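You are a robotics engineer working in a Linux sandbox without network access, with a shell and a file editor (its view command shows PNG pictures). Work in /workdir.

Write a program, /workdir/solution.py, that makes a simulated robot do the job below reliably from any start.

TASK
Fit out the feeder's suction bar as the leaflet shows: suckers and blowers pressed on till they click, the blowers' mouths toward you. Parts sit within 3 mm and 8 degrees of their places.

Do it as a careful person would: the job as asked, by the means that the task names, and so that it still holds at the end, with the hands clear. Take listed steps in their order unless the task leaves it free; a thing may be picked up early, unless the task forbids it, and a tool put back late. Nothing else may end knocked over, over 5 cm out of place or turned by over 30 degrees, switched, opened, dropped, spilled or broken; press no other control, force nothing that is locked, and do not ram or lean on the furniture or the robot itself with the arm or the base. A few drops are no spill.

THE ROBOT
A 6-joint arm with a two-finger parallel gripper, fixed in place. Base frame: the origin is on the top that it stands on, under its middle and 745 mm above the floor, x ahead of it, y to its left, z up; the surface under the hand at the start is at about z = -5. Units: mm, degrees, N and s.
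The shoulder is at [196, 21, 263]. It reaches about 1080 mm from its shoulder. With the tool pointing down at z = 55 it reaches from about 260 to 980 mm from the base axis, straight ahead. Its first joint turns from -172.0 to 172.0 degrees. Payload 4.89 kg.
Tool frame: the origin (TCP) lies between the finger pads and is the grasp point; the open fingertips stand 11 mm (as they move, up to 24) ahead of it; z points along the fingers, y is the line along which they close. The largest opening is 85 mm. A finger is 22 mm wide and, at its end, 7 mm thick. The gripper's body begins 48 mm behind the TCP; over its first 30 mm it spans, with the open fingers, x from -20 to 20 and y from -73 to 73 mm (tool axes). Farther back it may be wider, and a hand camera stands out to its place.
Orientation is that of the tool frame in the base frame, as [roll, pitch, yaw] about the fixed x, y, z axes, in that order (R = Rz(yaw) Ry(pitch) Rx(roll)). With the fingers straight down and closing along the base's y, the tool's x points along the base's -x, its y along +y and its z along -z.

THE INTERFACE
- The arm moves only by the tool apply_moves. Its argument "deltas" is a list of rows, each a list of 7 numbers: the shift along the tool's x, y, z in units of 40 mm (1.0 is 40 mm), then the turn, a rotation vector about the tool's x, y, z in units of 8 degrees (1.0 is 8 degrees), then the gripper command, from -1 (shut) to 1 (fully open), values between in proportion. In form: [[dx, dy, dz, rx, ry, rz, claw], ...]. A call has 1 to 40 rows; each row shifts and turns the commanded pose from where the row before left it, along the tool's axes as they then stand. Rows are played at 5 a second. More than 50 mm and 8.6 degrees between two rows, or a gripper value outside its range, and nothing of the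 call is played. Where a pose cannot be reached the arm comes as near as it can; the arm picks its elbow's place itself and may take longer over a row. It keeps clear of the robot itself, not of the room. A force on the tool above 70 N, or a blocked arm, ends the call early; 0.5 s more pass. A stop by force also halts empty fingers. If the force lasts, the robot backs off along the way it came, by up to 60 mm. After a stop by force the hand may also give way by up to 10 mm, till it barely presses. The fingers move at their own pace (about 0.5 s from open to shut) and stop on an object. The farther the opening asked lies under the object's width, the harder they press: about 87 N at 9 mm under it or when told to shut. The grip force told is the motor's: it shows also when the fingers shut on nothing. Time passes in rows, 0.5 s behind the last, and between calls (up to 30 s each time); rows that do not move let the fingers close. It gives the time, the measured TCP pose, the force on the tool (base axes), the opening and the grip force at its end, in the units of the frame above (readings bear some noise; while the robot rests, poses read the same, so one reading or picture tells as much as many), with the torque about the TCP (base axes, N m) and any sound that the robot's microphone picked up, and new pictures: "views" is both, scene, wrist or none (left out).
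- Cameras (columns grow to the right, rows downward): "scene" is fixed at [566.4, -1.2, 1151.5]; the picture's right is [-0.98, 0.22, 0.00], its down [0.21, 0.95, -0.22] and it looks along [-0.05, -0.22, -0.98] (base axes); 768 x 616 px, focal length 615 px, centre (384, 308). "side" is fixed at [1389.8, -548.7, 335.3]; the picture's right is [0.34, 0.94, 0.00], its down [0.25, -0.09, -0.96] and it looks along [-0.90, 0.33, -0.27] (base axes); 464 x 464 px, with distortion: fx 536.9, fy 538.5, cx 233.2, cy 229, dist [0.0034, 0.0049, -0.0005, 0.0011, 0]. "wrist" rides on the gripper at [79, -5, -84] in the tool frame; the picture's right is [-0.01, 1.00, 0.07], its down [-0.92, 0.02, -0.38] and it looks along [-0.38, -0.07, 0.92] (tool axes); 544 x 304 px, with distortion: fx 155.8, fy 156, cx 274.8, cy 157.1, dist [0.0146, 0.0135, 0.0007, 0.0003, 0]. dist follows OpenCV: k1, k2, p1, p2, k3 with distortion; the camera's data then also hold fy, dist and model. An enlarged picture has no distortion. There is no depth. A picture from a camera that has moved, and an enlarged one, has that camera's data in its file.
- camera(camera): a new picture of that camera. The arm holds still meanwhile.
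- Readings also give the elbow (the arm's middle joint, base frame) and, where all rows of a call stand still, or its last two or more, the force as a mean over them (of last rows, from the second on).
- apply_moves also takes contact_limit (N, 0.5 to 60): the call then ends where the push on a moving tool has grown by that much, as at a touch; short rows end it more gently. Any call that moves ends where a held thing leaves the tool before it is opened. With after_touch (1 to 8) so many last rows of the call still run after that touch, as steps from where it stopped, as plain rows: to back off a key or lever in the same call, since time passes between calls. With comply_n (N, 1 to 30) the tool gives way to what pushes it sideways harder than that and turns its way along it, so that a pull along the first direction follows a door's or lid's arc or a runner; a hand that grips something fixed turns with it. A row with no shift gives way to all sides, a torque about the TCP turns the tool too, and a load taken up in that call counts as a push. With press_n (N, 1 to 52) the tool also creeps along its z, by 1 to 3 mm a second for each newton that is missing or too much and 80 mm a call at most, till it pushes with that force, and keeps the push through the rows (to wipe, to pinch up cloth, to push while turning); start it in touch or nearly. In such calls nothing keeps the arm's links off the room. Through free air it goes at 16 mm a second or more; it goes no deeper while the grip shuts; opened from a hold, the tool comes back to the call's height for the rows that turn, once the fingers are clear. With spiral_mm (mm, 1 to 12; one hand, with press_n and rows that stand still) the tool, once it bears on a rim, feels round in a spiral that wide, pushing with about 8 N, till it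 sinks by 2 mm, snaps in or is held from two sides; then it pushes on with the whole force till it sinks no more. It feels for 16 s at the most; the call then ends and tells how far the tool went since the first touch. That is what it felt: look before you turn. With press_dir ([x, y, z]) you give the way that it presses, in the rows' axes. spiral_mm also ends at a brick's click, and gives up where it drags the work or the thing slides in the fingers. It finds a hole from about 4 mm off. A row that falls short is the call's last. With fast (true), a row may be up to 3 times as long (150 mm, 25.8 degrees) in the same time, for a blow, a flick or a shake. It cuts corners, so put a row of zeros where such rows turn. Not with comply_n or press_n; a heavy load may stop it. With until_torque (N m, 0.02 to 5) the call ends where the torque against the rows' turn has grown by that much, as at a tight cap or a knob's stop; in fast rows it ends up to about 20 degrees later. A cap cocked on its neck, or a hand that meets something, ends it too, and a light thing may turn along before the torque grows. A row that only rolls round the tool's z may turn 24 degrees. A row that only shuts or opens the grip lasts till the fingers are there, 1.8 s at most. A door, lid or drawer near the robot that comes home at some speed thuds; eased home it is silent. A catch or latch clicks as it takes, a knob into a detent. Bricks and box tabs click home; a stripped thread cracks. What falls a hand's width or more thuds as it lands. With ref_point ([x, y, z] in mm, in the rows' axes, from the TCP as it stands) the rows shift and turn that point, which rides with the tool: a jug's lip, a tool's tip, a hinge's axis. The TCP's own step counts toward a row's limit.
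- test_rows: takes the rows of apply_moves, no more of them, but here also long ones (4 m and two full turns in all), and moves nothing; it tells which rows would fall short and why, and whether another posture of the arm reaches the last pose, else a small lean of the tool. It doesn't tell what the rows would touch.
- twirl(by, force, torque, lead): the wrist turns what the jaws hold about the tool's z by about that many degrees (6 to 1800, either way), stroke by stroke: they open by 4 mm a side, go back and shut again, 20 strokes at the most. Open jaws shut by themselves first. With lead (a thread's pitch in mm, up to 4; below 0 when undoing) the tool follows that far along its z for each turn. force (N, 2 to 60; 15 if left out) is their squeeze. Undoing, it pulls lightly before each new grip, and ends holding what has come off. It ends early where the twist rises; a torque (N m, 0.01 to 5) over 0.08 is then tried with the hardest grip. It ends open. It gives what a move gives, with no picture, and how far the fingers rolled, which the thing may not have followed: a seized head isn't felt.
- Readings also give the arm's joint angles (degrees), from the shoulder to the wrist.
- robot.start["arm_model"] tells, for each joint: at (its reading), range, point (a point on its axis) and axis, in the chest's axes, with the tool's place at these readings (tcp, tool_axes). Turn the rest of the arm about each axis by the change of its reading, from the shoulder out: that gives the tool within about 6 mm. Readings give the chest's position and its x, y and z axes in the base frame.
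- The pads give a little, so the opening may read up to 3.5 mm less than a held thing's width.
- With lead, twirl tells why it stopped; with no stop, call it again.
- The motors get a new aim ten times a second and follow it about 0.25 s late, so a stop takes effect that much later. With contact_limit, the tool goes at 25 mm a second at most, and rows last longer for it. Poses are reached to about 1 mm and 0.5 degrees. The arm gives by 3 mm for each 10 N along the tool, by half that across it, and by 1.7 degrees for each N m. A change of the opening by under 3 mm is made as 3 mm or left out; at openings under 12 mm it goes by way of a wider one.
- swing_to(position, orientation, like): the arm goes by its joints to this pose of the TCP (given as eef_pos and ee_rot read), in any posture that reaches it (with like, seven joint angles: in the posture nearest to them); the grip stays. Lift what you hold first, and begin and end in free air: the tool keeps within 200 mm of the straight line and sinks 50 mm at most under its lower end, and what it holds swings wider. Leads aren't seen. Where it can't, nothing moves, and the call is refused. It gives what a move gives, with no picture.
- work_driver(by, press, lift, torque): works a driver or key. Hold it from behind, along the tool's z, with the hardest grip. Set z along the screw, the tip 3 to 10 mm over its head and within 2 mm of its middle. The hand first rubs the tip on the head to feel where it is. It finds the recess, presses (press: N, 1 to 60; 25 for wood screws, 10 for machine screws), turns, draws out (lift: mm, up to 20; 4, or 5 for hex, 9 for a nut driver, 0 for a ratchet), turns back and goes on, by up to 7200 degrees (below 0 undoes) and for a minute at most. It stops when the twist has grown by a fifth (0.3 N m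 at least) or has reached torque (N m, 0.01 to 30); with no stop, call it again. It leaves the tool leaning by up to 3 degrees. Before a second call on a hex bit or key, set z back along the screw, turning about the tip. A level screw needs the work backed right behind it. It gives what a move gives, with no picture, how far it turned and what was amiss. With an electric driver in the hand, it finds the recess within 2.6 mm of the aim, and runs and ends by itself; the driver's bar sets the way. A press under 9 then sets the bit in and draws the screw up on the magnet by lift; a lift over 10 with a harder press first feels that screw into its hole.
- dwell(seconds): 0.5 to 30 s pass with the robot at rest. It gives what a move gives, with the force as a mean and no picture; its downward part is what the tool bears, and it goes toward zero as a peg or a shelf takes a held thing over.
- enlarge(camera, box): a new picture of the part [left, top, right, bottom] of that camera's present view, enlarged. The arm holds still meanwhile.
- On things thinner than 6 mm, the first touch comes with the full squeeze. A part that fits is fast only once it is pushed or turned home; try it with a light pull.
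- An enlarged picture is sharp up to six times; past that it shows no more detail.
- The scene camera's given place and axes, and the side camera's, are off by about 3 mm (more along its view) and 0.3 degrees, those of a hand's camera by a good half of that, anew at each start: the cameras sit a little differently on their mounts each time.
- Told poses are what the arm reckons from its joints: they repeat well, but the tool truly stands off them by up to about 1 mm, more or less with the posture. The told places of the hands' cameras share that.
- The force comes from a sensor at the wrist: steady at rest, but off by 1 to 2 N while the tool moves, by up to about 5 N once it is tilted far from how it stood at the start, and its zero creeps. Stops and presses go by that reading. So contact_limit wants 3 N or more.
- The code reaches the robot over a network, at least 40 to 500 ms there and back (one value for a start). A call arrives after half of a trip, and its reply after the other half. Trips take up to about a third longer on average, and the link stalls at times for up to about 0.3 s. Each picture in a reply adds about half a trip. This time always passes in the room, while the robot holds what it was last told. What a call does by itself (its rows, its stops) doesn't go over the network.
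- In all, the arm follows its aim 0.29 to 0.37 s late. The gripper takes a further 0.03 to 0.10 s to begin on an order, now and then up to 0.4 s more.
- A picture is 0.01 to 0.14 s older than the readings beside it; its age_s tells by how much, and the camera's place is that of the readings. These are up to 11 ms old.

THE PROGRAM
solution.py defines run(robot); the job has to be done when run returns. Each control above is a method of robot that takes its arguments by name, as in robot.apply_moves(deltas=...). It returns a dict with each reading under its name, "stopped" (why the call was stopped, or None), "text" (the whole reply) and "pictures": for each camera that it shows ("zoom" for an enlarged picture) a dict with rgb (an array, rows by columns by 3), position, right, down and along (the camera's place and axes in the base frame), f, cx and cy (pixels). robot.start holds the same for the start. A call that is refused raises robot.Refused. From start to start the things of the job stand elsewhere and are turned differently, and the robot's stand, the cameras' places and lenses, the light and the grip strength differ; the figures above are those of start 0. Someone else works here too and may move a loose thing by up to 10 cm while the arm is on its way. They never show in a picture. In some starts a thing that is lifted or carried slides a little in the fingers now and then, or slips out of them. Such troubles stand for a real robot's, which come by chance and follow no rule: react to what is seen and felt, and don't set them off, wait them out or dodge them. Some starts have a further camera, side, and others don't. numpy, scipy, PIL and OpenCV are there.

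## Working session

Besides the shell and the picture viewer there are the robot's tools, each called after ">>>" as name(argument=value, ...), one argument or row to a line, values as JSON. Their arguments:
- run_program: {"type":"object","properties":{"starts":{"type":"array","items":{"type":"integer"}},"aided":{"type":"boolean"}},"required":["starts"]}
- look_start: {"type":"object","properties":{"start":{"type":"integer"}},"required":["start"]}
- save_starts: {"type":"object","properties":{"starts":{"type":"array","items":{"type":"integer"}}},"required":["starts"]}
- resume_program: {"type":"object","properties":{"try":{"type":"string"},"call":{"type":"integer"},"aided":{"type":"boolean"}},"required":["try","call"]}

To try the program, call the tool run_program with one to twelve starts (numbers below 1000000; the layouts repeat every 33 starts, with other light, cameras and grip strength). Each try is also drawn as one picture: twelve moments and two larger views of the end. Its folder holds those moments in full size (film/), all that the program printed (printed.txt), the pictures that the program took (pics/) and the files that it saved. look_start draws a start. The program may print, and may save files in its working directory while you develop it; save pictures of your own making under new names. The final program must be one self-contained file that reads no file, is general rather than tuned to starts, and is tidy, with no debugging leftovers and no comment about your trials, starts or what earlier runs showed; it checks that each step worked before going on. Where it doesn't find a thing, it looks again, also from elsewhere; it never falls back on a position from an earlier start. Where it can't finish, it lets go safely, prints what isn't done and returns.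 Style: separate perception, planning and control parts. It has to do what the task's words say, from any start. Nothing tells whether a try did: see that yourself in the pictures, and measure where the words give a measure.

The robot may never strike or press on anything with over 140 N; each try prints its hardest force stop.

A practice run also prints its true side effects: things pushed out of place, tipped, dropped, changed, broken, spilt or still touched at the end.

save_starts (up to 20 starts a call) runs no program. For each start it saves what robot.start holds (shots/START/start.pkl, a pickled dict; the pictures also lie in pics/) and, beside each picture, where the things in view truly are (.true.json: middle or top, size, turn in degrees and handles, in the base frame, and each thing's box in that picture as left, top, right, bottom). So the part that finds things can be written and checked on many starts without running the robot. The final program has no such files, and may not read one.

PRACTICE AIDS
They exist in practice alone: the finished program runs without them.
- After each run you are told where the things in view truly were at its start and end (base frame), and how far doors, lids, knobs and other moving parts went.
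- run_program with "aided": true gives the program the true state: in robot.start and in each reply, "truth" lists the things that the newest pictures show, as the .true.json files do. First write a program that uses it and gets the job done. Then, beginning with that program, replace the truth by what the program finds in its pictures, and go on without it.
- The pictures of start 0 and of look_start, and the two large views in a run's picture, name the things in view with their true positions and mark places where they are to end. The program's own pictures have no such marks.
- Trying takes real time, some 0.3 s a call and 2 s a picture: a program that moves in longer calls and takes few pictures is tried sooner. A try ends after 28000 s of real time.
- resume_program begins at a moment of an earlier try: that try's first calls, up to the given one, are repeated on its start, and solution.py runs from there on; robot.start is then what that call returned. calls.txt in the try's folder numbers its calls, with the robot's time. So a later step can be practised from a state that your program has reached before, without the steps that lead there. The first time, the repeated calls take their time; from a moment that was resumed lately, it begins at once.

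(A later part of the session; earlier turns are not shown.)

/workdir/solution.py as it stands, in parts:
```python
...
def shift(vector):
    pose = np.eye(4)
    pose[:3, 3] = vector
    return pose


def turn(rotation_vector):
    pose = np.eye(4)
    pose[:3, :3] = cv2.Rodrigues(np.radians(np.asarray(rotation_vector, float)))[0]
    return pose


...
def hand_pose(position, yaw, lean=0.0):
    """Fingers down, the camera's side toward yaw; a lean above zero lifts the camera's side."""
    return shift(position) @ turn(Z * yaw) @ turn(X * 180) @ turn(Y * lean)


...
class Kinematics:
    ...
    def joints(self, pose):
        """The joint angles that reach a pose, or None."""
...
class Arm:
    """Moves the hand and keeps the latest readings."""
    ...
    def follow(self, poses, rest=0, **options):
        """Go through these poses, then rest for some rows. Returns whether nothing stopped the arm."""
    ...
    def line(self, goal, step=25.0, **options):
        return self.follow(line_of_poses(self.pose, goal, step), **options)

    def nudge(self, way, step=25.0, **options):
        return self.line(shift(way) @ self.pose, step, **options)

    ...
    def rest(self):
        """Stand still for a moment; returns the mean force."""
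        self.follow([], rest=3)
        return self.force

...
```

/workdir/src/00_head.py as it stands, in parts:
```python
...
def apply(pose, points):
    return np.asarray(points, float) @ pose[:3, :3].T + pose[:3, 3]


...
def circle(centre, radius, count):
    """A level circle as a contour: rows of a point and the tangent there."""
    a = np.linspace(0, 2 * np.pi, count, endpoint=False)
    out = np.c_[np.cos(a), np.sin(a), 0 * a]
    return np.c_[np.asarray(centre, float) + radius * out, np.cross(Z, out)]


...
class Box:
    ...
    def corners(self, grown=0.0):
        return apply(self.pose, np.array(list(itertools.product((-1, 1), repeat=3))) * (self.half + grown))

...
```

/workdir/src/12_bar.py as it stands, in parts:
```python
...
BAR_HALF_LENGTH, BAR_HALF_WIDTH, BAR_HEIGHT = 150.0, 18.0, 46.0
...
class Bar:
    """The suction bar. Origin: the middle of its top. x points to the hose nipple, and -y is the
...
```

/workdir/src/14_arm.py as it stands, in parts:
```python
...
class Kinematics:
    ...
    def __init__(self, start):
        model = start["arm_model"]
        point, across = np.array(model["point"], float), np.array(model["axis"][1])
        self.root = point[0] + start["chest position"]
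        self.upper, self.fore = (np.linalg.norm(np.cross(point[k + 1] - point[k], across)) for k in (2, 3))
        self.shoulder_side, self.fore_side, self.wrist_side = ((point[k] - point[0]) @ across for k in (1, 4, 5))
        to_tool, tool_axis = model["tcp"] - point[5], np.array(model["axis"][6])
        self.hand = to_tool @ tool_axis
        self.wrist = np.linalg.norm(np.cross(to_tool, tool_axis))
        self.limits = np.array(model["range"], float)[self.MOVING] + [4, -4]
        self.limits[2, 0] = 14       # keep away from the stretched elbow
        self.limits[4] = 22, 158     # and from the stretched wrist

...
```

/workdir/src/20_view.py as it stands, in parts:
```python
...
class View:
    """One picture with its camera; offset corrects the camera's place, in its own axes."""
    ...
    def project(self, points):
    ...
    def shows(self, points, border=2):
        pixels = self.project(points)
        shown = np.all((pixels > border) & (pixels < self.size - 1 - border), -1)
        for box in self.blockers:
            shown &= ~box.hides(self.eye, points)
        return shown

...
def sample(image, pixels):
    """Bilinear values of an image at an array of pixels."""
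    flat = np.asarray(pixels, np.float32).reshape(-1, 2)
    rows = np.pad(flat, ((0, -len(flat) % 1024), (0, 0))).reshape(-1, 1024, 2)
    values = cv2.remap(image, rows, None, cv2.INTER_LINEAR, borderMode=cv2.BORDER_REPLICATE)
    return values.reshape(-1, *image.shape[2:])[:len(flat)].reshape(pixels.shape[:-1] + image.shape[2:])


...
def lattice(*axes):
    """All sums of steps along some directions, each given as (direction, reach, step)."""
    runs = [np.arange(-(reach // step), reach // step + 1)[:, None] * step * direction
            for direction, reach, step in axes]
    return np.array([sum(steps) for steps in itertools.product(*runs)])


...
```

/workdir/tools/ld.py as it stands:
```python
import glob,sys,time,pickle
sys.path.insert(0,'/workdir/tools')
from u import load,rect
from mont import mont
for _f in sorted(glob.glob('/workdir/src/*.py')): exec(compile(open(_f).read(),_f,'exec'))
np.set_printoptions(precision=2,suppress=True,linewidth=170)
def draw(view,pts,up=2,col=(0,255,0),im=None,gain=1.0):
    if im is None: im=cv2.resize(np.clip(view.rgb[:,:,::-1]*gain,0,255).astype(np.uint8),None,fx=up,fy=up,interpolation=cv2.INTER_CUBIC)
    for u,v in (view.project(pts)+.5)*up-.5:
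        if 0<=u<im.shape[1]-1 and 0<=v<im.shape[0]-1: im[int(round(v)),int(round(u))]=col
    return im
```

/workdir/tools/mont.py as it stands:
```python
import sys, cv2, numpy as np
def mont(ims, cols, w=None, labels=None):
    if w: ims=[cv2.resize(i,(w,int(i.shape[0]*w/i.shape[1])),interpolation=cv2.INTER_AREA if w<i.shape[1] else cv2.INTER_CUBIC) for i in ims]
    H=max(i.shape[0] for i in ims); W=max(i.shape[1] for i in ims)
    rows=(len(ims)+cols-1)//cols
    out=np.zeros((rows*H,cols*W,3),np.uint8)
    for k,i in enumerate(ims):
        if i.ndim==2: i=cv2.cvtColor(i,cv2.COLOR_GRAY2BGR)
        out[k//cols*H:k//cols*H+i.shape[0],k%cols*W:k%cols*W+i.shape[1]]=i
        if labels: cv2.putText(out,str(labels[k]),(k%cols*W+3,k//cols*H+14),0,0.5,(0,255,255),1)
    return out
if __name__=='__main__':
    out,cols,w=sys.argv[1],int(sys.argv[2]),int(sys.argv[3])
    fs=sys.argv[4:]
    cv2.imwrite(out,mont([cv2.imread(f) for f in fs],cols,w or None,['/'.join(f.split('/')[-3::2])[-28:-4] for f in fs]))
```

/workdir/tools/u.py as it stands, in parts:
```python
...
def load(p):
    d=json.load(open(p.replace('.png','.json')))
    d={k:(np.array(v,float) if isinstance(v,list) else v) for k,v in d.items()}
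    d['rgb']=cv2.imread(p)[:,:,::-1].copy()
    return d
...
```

```bash
cd /workdir && cat > dev/common.py <<'E'
import pickle, time
np.set_printoptions(precision=2,suppress=True,linewidth=190)
def patch(robot):
    p=robot.start.setdefault('pictures',{})
    if 'wrist' not in p or 'scene' not in p:
        for c in('scene','wrist'):
            r=robot.camera(camera=c); p[c]=r['pictures'][c]
        if 'eef_pos' not in robot.start:
            r=robot.dwell(seconds=0.5)
            robot.start.update({k:v for k,v in r.items() if k!='pictures'})
E
cat > dev/e5.py <<'E'
def run(robot):
    patch(robot)
    arm=Arm(robot); k=arm.kinematics
    print({a:b for a,b in robot.camera(camera='wrist').items() if a!='pictures'})
    def say(t,f0=0): print(t,arm.position,'F',arm.force-f0,'q',arm.joints[1:3],(arm.stopped or '')[:75])
    arm.nudge(Z*3,rest=3); say('up')
    for i in range(2):
        arm.follow([shift(X*0.3*(j%2))@arm.pose for j in range(1,11)],rest=10); say('air')
    arm.nudge(Z*40)
    C=np.array([328.,74,38]); ex=turn(Z*138.7)[:3,0]
    for x,lean in((-100,0),(-50,0),(0,25),(0,12),(50,30)):
        tip=C+ex*x
        g=hand_pose(tip+Z*55,48.7,-lean if False else lean*-1)@shift(-Z*24)
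        print('--',x,lean,k.joints(g),np.linalg.norm((tip-k.root)[:2]))
        arm.line(g); arm.nudge(-Z*40); f0=arm.rest()
        arm.nudge(-Z*25,1.0,contact_limit=4); say('touch',f0)
        for i in range(7):
            ok=arm.nudge(-Z*1.5,0.75,rest=4,contact_limit=14); say('  ',f0)
            if not ok: break
        arm.nudge(Z*60)
E
cat src/*.py dev/common.py dev/e5.py > solution.py
```

```text
(no output)
```

>>> resume_program(
  try="006_start1",
  call=32,
)

```text
start 1: the program ran to its end; ended at 183 s after 64 calls; force stops 0; side effects: none; picture: runs/008_start1/film.png
truly, at the start (base frame, mm): long brass sleeve middle [589.0, -95.0, 5.0], turned -53.0 degrees; short steel sleeve middle [341.0, 175.0, 0.0], turned -106.0 degrees; long brass sleeve middle [414.0, -93.0, 5.0], turned 117.0 degrees; short steel sleeve middle [423.0, 121.0, 0.0], turned 38.0 degrees; big black sucker middle [-11.0, 399.0, 3.0], turned -109.0 degrees; small blue sucker middle [260.0, -16.0, 3.0], turned -54.0 degrees; red blower middle [497.0, -242.0, 1.0], turned 133.0 degrees; big black sucker middle [137.0, 280.0, 3.0], turned -18.0 degrees; small blue sucker middle [442.0, 159.0, 3.0], turned 64.0 degrees; red blower middle [342.0, -78.0, 1.0], turned 139.0 degrees; leaflet middle [433.0, 377.0, 115.0], turned -30.0 degrees; drier bottle middle [168.0, 626.0, 103.0], turned -65.0 degrees
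truly, at the end (base frame, mm): long brass sleeve middle [589.0, -95.0, 5.0], turned -53.0 degrees; short steel sleeve middle [341.0, 175.0, 0.0], turned -106.0 degrees; long brass sleeve middle [414.0, -93.0, 5.0], turned 117.0 degrees; short steel sleeve middle [423.0, 121.0, 0.0], turned 38.0 degrees; big black sucker middle [-11.0, 399.0, 3.0], turned -109.0 degrees; small blue sucker middle [260.0, -16.0, 3.0], turned -54.0 degrees; red blower middle [497.0, -242.0, 1.0], turned 133.0 degrees; big black sucker middle [137.0, 280.0, 3.0], turned -18.0 degrees; small blue sucker middle [442.0, 159.0, 3.0], turned 64.0 degrees; red blower middle [342.0, -78.0, 1.0], turned 139.0 degrees; leaflet middle [433.0, 377.0, 115.0], turned -30.0 degrees; drilled block middle [656.0, -51.0, 12.0], turned -85.0 degrees; spray powder carton middle [711.0, 143.0, 92.0], turned -148.0 degrees
16.5 149.3] 
   [403.9   7.5  48.4] F [-2.27  0.91 12.53] q [ 16.5 149.3] 
   [404.    7.5  48.4] F [-3.45  1.3  18.89] q [ 16.5 149.3] 
   [404.    7.5  48.4] F [-4.08  1.54 22.15] q [ 16.5 149.3] 
-- -50 0 [-18.15  -5.15 151.76 146.6   90.   113.15] 308.28830086732575
touch [365.8  40.7  52.4] F [0.58 0.67 0.64] q [ 12.8 154.9] 
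   [365.6  40.4  51.5] F [0.51 0.82 0.51] q [ 13.1 154.9] 
   [365.9  40.5  49.7] F [0.32 0.49 0.36] q [ 13.7 154.9] 
   [365.8  40.5  48.6] F [0.02 0.26 2.87] q [ 14. 155.] 
   [366.   40.4  48.7] F [-0.6   0.17  7.16] q [ 14.  154.9] stopped in row 6: the force on the tool changed by as much as was asked; th
-- 0 25 [  4.01   4.42 140.6  126.68 107.29 138.12] 278.0021762504747
touch [335.1  81.7  52.1] F [-0.68 -0.02  1.05] q [ 16.6 143. ] stopped in row 25: the force on the tool changed by as much as was asked; t
   [335.2  81.7  52. ] F [-0.8  -0.5   3.53] q [ 16.6 143. ] 
   [335.2  81.6  51.9] F [-2.69 -1.02 11.09] q [ 16.6 143. ] 
   [335.2  81.6  51.9] F [-3.56 -1.34 14.82] q [ 16.6 143. ] 
   [335.2  81.6  51.8] F [-5.27 -1.87 22.01] q [ 16.7 143. ] 
   [335.2  81.5  51.8] F [-3.25 -2.16 24.96] q [ 16.6 143.1] 
   [335.2  81.5  51.7] F [-4.8  -2.73 32.04] q [ 16.6 143.1] 
   [335.2  81.5  51.7] F [-5.53 -3.03 35.81] q [ 16.6 143.1] 
-- 0 12 [ -3.54  -3.69 148.67 137.56  99.46 128.37] 278.0021762504747
touch [331.4  77.5  51.2] F [-0.3   0.25  0.18] q [ 12.3 151.8] 
   [331.6  77.5  50.8] F [ 0.08 -0.08  1.25] q [ 12.5 151.9] 
   [331.7  77.4  50.6] F [-1.23 -0.8   6.72] q [ 12.6 151.9] 
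   [331.7  77.3  50.6] F [-2.37 -0.73 10.68] q [ 12.6 151.9] 
   [331.7  77.3  50.5] F [-4.06 -1.07 17.7 ] q [ 12.6 152. ] 
   [331.7  77.3  50.4] F [-4.92 -1.24 21.31] q [ 12.6 152. ] 
   [331.7  77.2  50.4] F [-6.48 -1.64 28.25] q [ 12.6 152. ] 
   [331.8  77.2  50.4] F [-7.28 -1.81 31.9 ] q [ 12.6 152.1] 
-- 50 30 [ 12.34   5.25 139.64 119.96 107.24 147.48] 254.0250844864287
touch [298.5 115.7  52.7] F [0.4  0.59 0.61] q [ 16.8 142. ] stopped in row 24: the force on the tool changed by as much as was asked; t
   [298.5 115.6  52.5] F [-1.09 -0.4   6.85] q [ 16.8 142. ] 
   [298.5 115.6  52.5] F [-2.16 -0.58 11.26] q [ 16.8 142. ] 
   [298.5 115.6  52.4] F [-2.95 -0.96 15.17] q [ 16.8 142. ] 
   [298.5 115.5  52.4] F [-4.41 -1.65 22.5 ] q [ 16.9 142. ] 
   [298.5 115.6  52.4] F [-4.65 -5.74 26.99] q [ 16.9 141.9] 
   [298.5 115.6  52.4] F [-5.42 -6.21 30.73] q [ 16.9 141.9] 
   [298.5 115.6  52.3] F [-6.88 -6.94 38.23] q [ 17.  141.9]
```

```bash
cd /workdir && head -14 runs/008_start1/printed.txt | cut -c1-900
```

```text
{'stopped': None, 'text': 'taken', 'taken': ''}
up [329.4  70.1  66.6] F [ 1.35 -1.41  3.13] q [  5. 159.] 
air [329.5  70.1  66.8] F [ 2.92 -3.15  7.7 ] q [  5. 159.] 
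air [329.5  70.1  66.8] F [ 2.93 -3.11  7.77] q [  4.9 159. ] 
-- -100 0 [-21.67   0.38 146.68 147.06  90.   109.63] 343.21734062154485
touch [403.4   7.2  52.1] F [ 0.58  0.38 -0.15] q [ 15.5 149.3] 
   [403.6   7.3  50.1] F [ 0.28 -0.07 -0.45] q [ 16.  149.3] 
   [403.4   7.2  49.1] F [ 0.37 -0.05 -0.58] q [ 16.3 149.3] 
   [403.9   7.5  48.5] F [-0.33  0.04  4.62] q [ 16.5 149.3] 
   [403.9   7.5  48.5] F [-1.58  0.63  9.2 ] q [ 16.5 149.3] 
   [403.9   7.5  48.4] F [-2.27  0.91 12.53] q [ 16.5 149.3] 
   [404.    7.5  48.4] F [-3.45  1.3  18.89] q [ 16.5 149.3] 
   [404.    7.5  48.4] F [-4.08  1.54 22.15] q [ 16.5 149.3] 
-- -50 0 [-18.15  -5.15 151.76 146.6   90.   113.15] 308.28830086732575
```

```bash
cd /workdir && cat > dev/e5.py <<'E'
def run(robot):
    patch(robot)
    arm=Arm(robot); k=arm.kinematics; arm.asked_opening=0
    def say(t,f0=0): print(t,arm.position,'F',arm.force-f0,'q',arm.joints[1:3],(arm.stopped or '')[:75])
    arm.nudge(Z*2,rest=3); say('up')
    for i in range(2):
        arm.follow([shift(X*0.3*(j%2))@arm.pose for j in range(1,11)],rest=10); say('air')
    arm.nudge(Z*40)
    C=np.array([328.,74,38]); ex=turn(Z*138.7)[:3,0]
    for x,lean in((-50,0),(0,12),(0,5),(0,0)):
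        tip=C+ex*x
        g=hand_pose(tip+Z*55,48.7,-lean)@shift(-Z*24)
        print('--',x,lean,k.joints(g),np.linalg.norm((tip-k.root)[:2]))
        arm.line(g); arm.nudge(-Z*44); f0=arm.rest()
        arm.nudge(-Z*25,1.0,contact_limit=4); say('touch',f0)
        for i in range(5):
            ok=arm.nudge(-Z*1.0,rest=3,contact_limit=14); say('  ',f0)
            if not ok: break
        arm.nudge(Z*60)
E
cat src/*.py dev/common.py dev/e5.py > solution.py
```

```text
(no output)
```

>>> resume_program(
  try="006_start1",
  call=32,
)

```text
start 1: the program ran to its end; ended at 119 s after 42 calls; force stops 1, the hardest at 72 N; side effects: none; picture: runs/009_start1/film.png
truly, at the start (base frame, mm): long brass sleeve middle [589.0, -95.0, 5.0], turned -53.0 degrees; short steel sleeve middle [341.0, 175.0, 0.0], turned -106.0 degrees; long brass sleeve middle [414.0, -93.0, 5.0], turned 117.0 degrees; short steel sleeve middle [423.0, 121.0, 0.0], turned 38.0 degrees; big black sucker middle [-11.0, 399.0, 3.0], turned -109.0 degrees; small blue sucker middle [260.0, -16.0, 3.0], turned -54.0 degrees; red blower middle [497.0, -242.0, 1.0], turned 133.0 degrees; big black sucker middle [137.0, 280.0, 3.0], turned -18.0 degrees; small blue sucker middle [442.0, 159.0, 3.0], turned 64.0 degrees; red blower middle [342.0, -78.0, 1.0], turned 139.0 degrees; leaflet middle [433.0, 377.0, 115.0], turned -30.0 degrees; drier bottle middle [168.0, 626.0, 103.0], turned -65.0 degrees
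truly, at the end (base frame, mm): long brass sleeve middle [589.0, -95.0, 5.0], turned -53.0 degrees; short steel sleeve middle [341.0, 175.0, 0.0], turned -106.0 degrees; long brass sleeve middle [414.0, -93.0, 5.0], turned 117.0 degrees; short steel sleeve middle [423.0, 121.0, 0.0], turned 38.0 degrees; big black sucker middle [-11.0, 399.0, 3.0], turned -109.0 degrees; small blue sucker middle [260.0, -16.0, 3.0], turned -54.0 degrees; red blower middle [497.0, -242.0, 1.0], turned 133.0 degrees; big black sucker middle [137.0, 280.0, 3.0], turned -18.0 degrees; small blue sucker middle [442.0, 159.0, 3.0], turned 64.0 degrees; red blower middle [342.0, -78.0, 1.0], turned 139.0 degrees; leaflet middle [433.0, 377.0, 115.0], turned -30.0 degrees; drilled block middle [656.0, -51.0, 12.0], turned -85.0 degrees; spray powder carton middle [711.0, 143.0, 92.0], turned -148.0 degrees
up [328.   70.9  62.2] F [1.1 0.1 0.5] q [  6.6 159.4] stopped in row 1: the force on the tool passed its limit at 72 N (the readi
air [327.9  70.9  61.8] F [ 0.43  0.14 -0.08] q [  6.7 159.5] 
air [327.9  70.9  61.8] F [ 0.44  0.14 -0.05] q [  6.7 159.5] 
-- -50 0 [-18.15  -5.15 151.76 146.6   90.   113.15] 308.28830086732575
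touch [366.4  41.4  61.8] F [ 0.97 -0.43  1.06] q [ 10.  154.3] stopped in row 14: the force on the tool changed by as much as was asked; t
   [366.4  41.4  61.7] F [-0.33 -0.33  4.03] q [ 10.  154.3] 
   [366.4  41.4  61.7] F [-1.16 -0.22  7.4 ] q [ 10.  154.4] 
   [366.4  41.4  61.7] F [-1.95  0.06 10.88] q [ 10.1 154.4] 
   [366.4  41.4  61.7] F [-2.63  0.31 14.23] q [ 10.1 154.4] 
   [366.4  41.4  61.7] F [-3.32  0.46 17.58] q [ 10.1 154.4] 
-- 0 12 [ -3.54  -3.69 148.67 137.56  99.46 128.37] 278.0021762504747
touch [330.5  78.2  63.6] F [-0.43  0.06 -0.75] q [  9.  151.7] stopped in row 12: the force on the tool changed by as much as was asked; t
   [330.6  78.1  63.5] F [-1.24 -0.05  2.72] q [  9.  151.7] 
   [330.6  78.1  63.5] F [-2.28 -0.14  6.28] q [  9.  151.7] 
   [330.6  78.1  63.5] F [-3.21 -0.3   9.78] q [  9.1 151.7] 
   [330.6  78.1  63.5] F [-4.05 -0.42 13.31] q [  9.1 151.7] 
   [330.6  78.1  63.5] F [-4.91 -0.52 16.8 ] q [  9.1 151.7] 
-- 0 5 [ -8.9   -7.95 152.99 142.35  94.22 122.5 ] 278.0021762504747
touch [329.5  74.9  62.6] F [-0.26 -0.08  0.93] q [  7.6 156. ] stopped in row 13: the force on the tool changed by as much as was asked; t
   [329.5  74.9  62.6] F [-1.2  -0.26  3.44] q [  7.6 156. ] 
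   [329.5  74.9  62.6] F [-2.11 -0.3   6.91] q [  7.6 156. ] 
   [329.5  74.9  62.5] F [-3.   -0.31 10.35] q [  7.6 156.1] 
   [329.5  74.9  62.5] F [-3.83 -0.34 13.91] q [  7.6 156.1] 
   [329.5  74.9  62.5] F [-4.63 -0.36 17.45] q [  7.6 156.1] 
-- 0 0 [-13.41 -11.02 156.03 145.01  90.   117.89] 278.0021762504747
touch [328.2  74.5  61.9] F [-0.17 -0.52 -0.15] q [  6.9 159.2] stopped in row 14: the force on the tool changed by as much as was asked; t
   [328.3  74.5  61.8] F [-0.11 -0.07  3.33] q [  6.9 159.2] stopped in row 4: the force on the tool changed by as much as was asked; th
```

```bash
cd /workdir && python3 - <<'E'
import re
s=open('src/14_arm.py').read()
s=s.replace("""        self.limits[2, 0] = 14       # keep away from the stretched elbow
""","""        self.limits[2] = 14, 153     # keep away from the stretched and the folded elbow
""")
open('src/14_arm.py','w').write(s)
E
ls runs/006_start6/pics | grep png | tr '\n' ' '; python3 tools/mont.py /tmp/m.png 3 500 $(for i in 6 12 7 1; do ls runs/006_start$i/pics/*wrist.png | sed -n '2p;3p;5p'; done)
```

```text
000_scene.png 000_side.png 000_wrist.png 002_scene.png 004_scene.png 005_wrist.png 006_zoom.png 008_scene.png 009_wrist.png 011_scene.png 012_wrist.png 014_scene.png 015_wrist.png 017_scene.png 018_wrist.png 022_zoom.png 024_zoom.png 027_zoom.png 029_zoom.png 
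```

View /tmp/m.png

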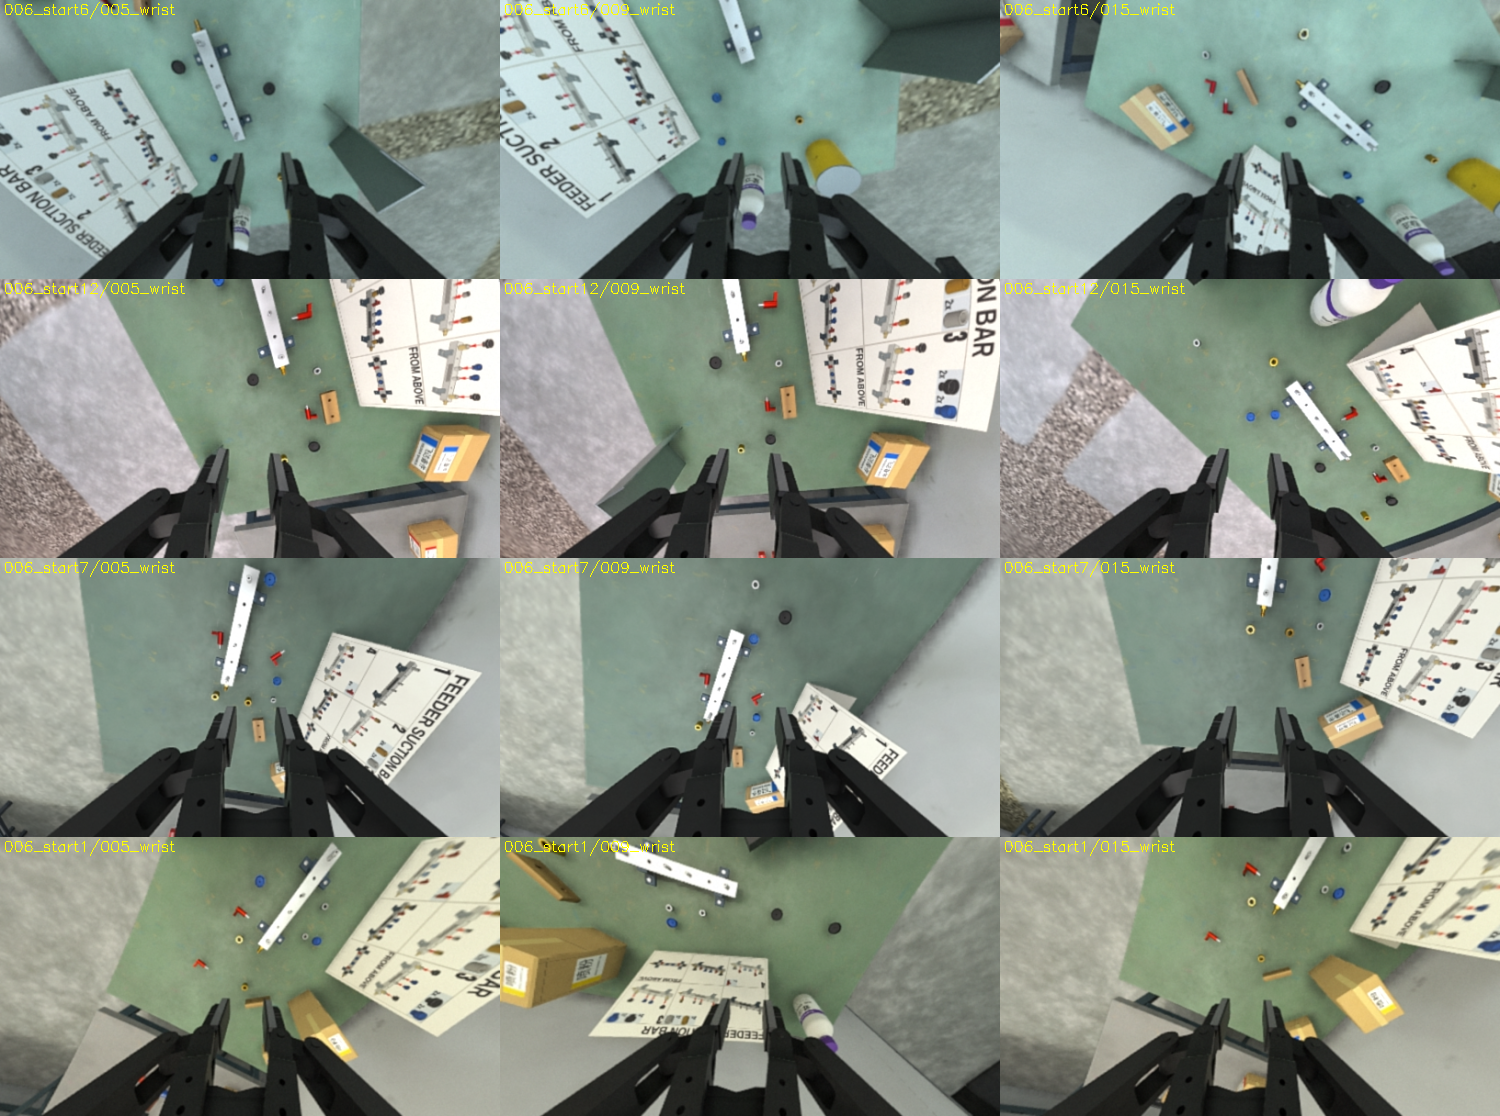

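```bash
cd /workdir && cat > src/24_bench.py <<'E'
def disc(radius):
    return cv2.getStructuringElement(cv2.MORPH_ELLIPSE, (2 * int(radius) + 1,) * 2)


def silhouette(view, point_sets):
    """Mask of the pixels that the hulls of some point sets cover."""
    mask = np.zeros(view.rgb.shape[:2], np.uint8)
    for points in point_sets:
        cv2.fillConvexPoly(mask, cv2.convexHull(np.round(view.project(points)).astype(np.int32)), 1)
    return mask > 0


def bare_bench(view, bar):
    """Mask of the bench: the even stretch of one colour that lies round the bar."""
    nearby = apply(bar.pose, lattice((X, 380, 20), (Y, 160, 20)) - Z * BAR_HEIGHT)
    seeds = tuple(np.round(view.project(nearby[view.shows(nearby)])).astype(int).T[::-1])
    if len(seeds[0]) < 40:
        return np.zeros(view.rgb.shape[:2], bool)
    colour = np.log(cv2.GaussianBlur(view.rgb.astype(np.float32), (0, 0), 1.5) + 5)
    colour -= np.median(colour[seeds], 0)
    brightness = colour.mean(2)
    alike = (np.linalg.norm(colour - brightness[..., None], axis=2) < 0.11) & (np.abs(brightness) < 0.7)
    xx, _, yy = view.gradients
    even = cv2.blur(xx + yy, (3, 3)) < max(2.2 * np.median(np.sqrt(xx + yy)[seeds]), 0.012) ** 2
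    labels, count = ndimage.label(cv2.morphologyEx((alike & even).astype(np.uint8), cv2.MORPH_OPEN, disc(2)))
    wanted = np.bincount(labels[seeds], minlength=count + 1) > 0.06 * len(seeds[0])
    return cv2.morphologyEx((wanted[labels] & (labels > 0)).astype(np.uint8), cv2.MORPH_CLOSE, disc(3)) > 0


class HeightMap:
    """How high unknown things may stand. Wherever a camera sees bare bench, the ray to it is free."""
    CELL, REACH, TALLEST = 10.0, 950.0, 330.0

    def __init__(self, views, bar, parts):
        self.floor = bar.bench_level
        run = np.arange(-self.REACH, self.REACH + 1, self.CELL)
        cells = np.dstack([*np.meshgrid(run, run, indexing="ij"), np.zeros((len(run), len(run)))])
        cells += (*bar.centre[:2], self.floor)
        self.origin = cells[0, 0]
        levels = np.arange(0, self.TALLEST + 1, self.CELL)
        known = [box.corners() for box in bar.boxes] + [part.points for part in parts]
        self.heights = np.full(cells.shape[:2], self.TALLEST)
        for view in views:
            free = cv2.dilate(bare_bench(view, bar).astype(np.uint8), disc(2))
            free |= cv2.dilate(silhouette(view, known).astype(np.uint8), disc(5)) & cv2.dilate(free, disc(14))
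            free = cv2.morphologyEx(free, cv2.MORPH_CLOSE, disc(3))
            free[[0, -1]], free[:, [0, -1]] = 0, 0
            for level in levels:
                seen = sample(free, view.project(cells + Z * (level + self.CELL / 2))) > 0
                self.heights[seen] = np.minimum(self.heights[seen], level)


E
cat > tools/sv.py <<'E'
def survey_views(d):
    fs=sorted(glob.glob(d+'/pics/*scene.png'))[2:]+sorted(glob.glob(d+'/pics/*wrist.png'))[1:]
    return [View(load(f)) for f in fs]
def survey_bar(d):
    D=pickle.load(open(d+'/data.pkl','rb')); p,s=D['bar']; return Bar(p,s)
STARTS=[0,1,2,4,5,6,7,10,12,16]
E
cat > /tmp/t2.py <<'E'
exec(open('tools/ld.py').read()); exec(open('tools/sv.py').read())
ims=[];lab=[]
for i in STARTS:
    d=f'runs/006_start{i}'; vs=survey_views(d); bar=survey_bar(d)
    for j in (2,6,9):
        v=vs[j]; m=bare_bench(v,bar); im=v.rgb[:,:,::-1].copy(); im[m]=(im[m]*0.6+np.array([100,0,100])).astype(np.uint8)
        ims.append(cv2.resize(im,(260,180),interpolation=cv2.INTER_AREA)); lab.append(i)
cv2.imwrite('/tmp/m.png',mont(ims,6,None,lab))
E
python3 /tmp/t2.py
```

```text
(no output)
```

View /tmp/m.png

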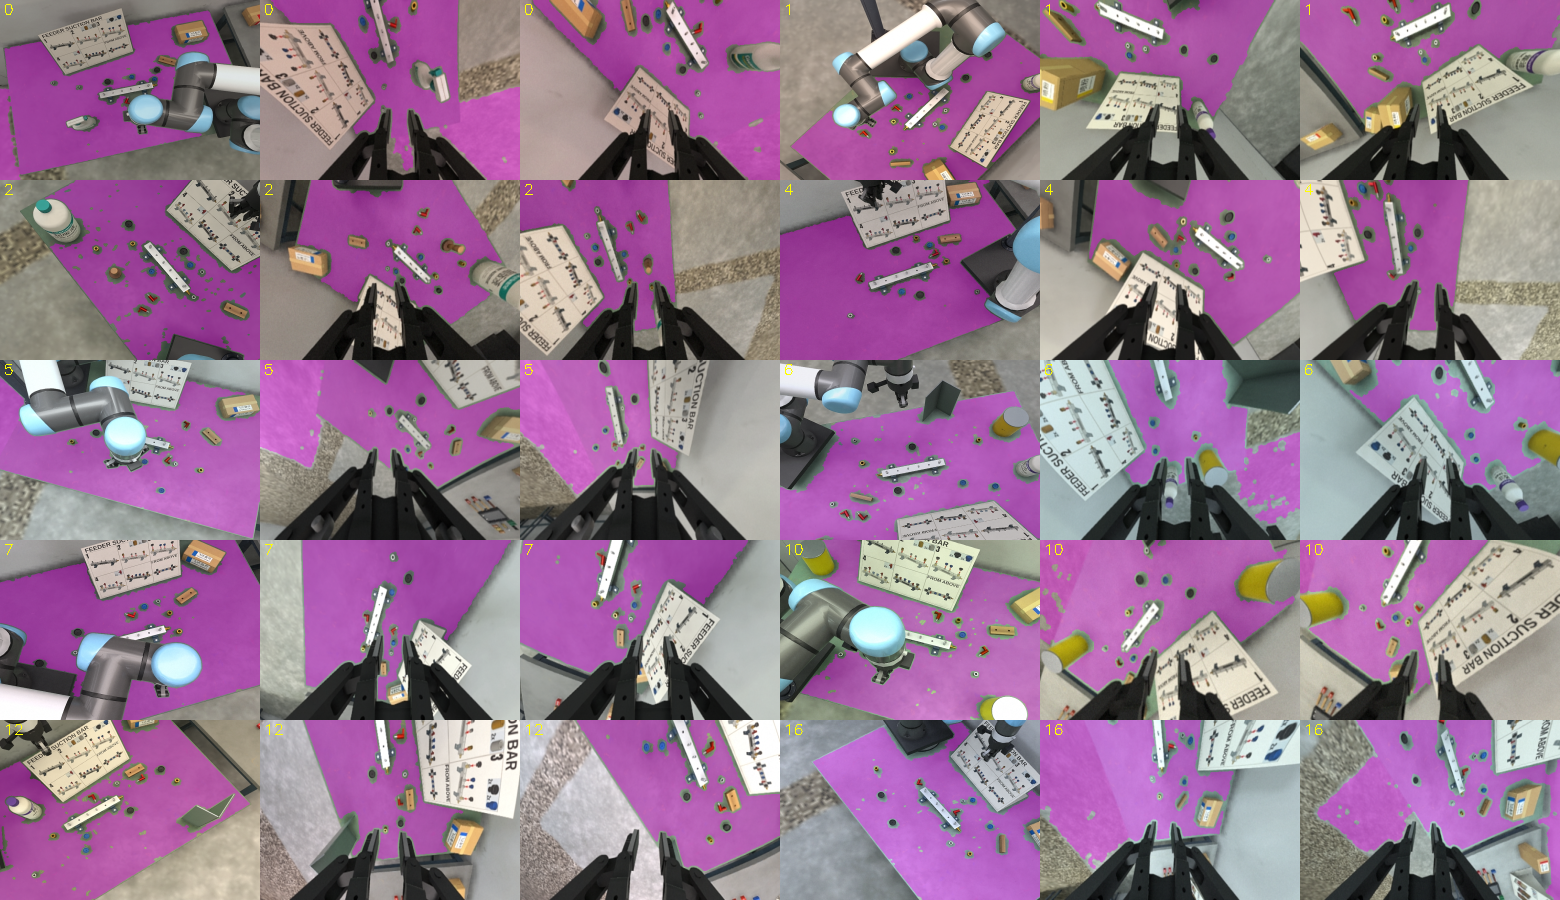

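```bash
cd /workdir && cat >> tools/sv.py <<'E'
import json
def truth(i):
    T={}
    for f in glob.glob(f'/workdir/shots/{i}/pics/*.true.json'):
        for t in json.load(open(f))['things']: T[(t['name'],tuple(t['centre']))]=t
    return list(T.values())
def show_map(hm,i=None,up=2):
    im=cv2.applyColorMap(np.clip(hm.heights/330*255,0,255).astype(np.uint8),cv2.COLORMAP_TURBO); im=cv2.resize(im,None,fx=up,fy=up,interpolation=cv2.INTER_NEAREST)
    px=lambda p:tuple(int(v) for v in (((np.array(p[:2])-hm.origin[:2])/10+.5)*up)[::-1])
    cv2.circle(im,px((60,0)),int(22*up),(255,255,255),1)
    for t in truth(i):
        if t['foot_top_z'][1]>50: cv2.putText(im,'%d'%(t['foot_top_z'][1]),px(t['centre']),0,0.4,(255,255,255))
        else: cv2.circle(im,px(t['centre']),1,(255,255,255),-1)
    return im
E
cat > /tmp/t3.py <<'E'
exec(open('tools/ld.py').read()); exec(open('tools/sv.py').read())
ims=[];lab=[]
for i in STARTS:
    d=f'runs/006_start{i}'; vs=survey_views(d); bar=survey_bar(d)
    t=time.time();hm=HeightMap(vs,bar,[]); 
    ims.append(show_map(hm,i)[30:-30,30:-30]); lab.append(i)
    for t in truth(i):
        if t['foot_top_z'][1]>50:
            c=np.round((np.array(t['centre'][:2])-hm.origin[:2])/10).astype(int); print(i,t['name'],t['size'],t['foot_top_z'][1],hm.heights[c[0]-1:c[0]+2,c[1]-1:c[1]+2].max())
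cv2.imwrite('/tmp/m.png',mont(ims,5,None,lab))
E
python3 /tmp/t3.py
```

```text
0 feeder spares pack [161.0, 116.0, 60.0] 55.0 140.0
1 leaflet [390.0, 179.0, 246.0] 238.0 330.0
1 drier bottle [80.0, 80.0, 221.0] 214.0 330.0
2 leaflet [437.0, 200.0, 276.0] 272.0 330.0
5 leaflet [390.0, 179.0, 247.0] 239.0 330.0
6 steel pile corner [120.0, 94.0, 270.0] 267.0 330.0
7 leaflet [393.0, 180.0, 248.0] 246.0 330.0
10 tall can with yellow ink [114.0, 114.0, 152.0] 143.0 210.0
12 leaflet [408.0, 187.0, 258.0] 249.0 330.0
12 drier bottle [80.0, 80.0, 221.0] 213.0 260.0
16 leaflet [425.0, 195.0, 269.0] 263.0 330.0
```

View /tmp/m.png

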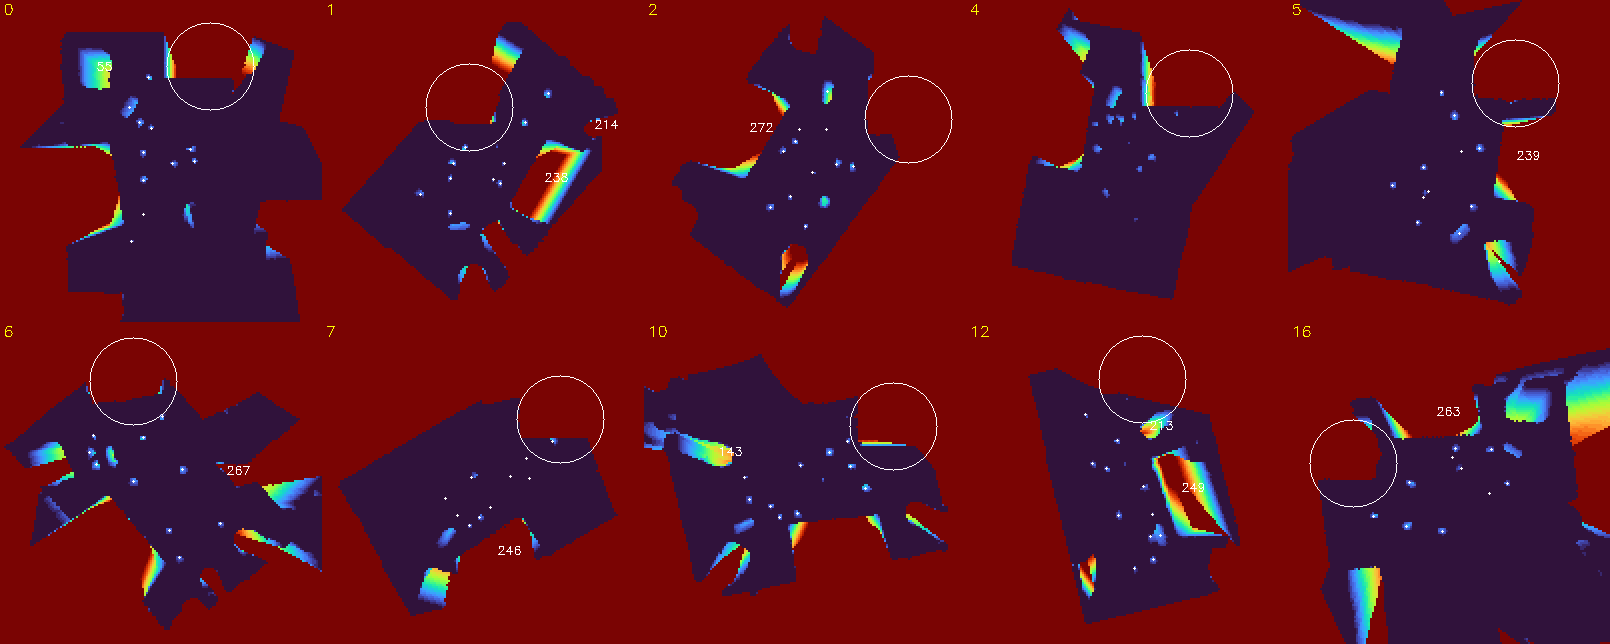

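```bash
cd /workdir && ls runs/004_start0/pics/*zoom.png | wc -l; python3 tools/mont.py /tmp/m.png 5 320 $(ls runs/004_start0/pics/*zoom.png | head -15) $(ls runs/005_start0/pics/*zoom.png | sed -n '4,13p')
```

```text
21
```

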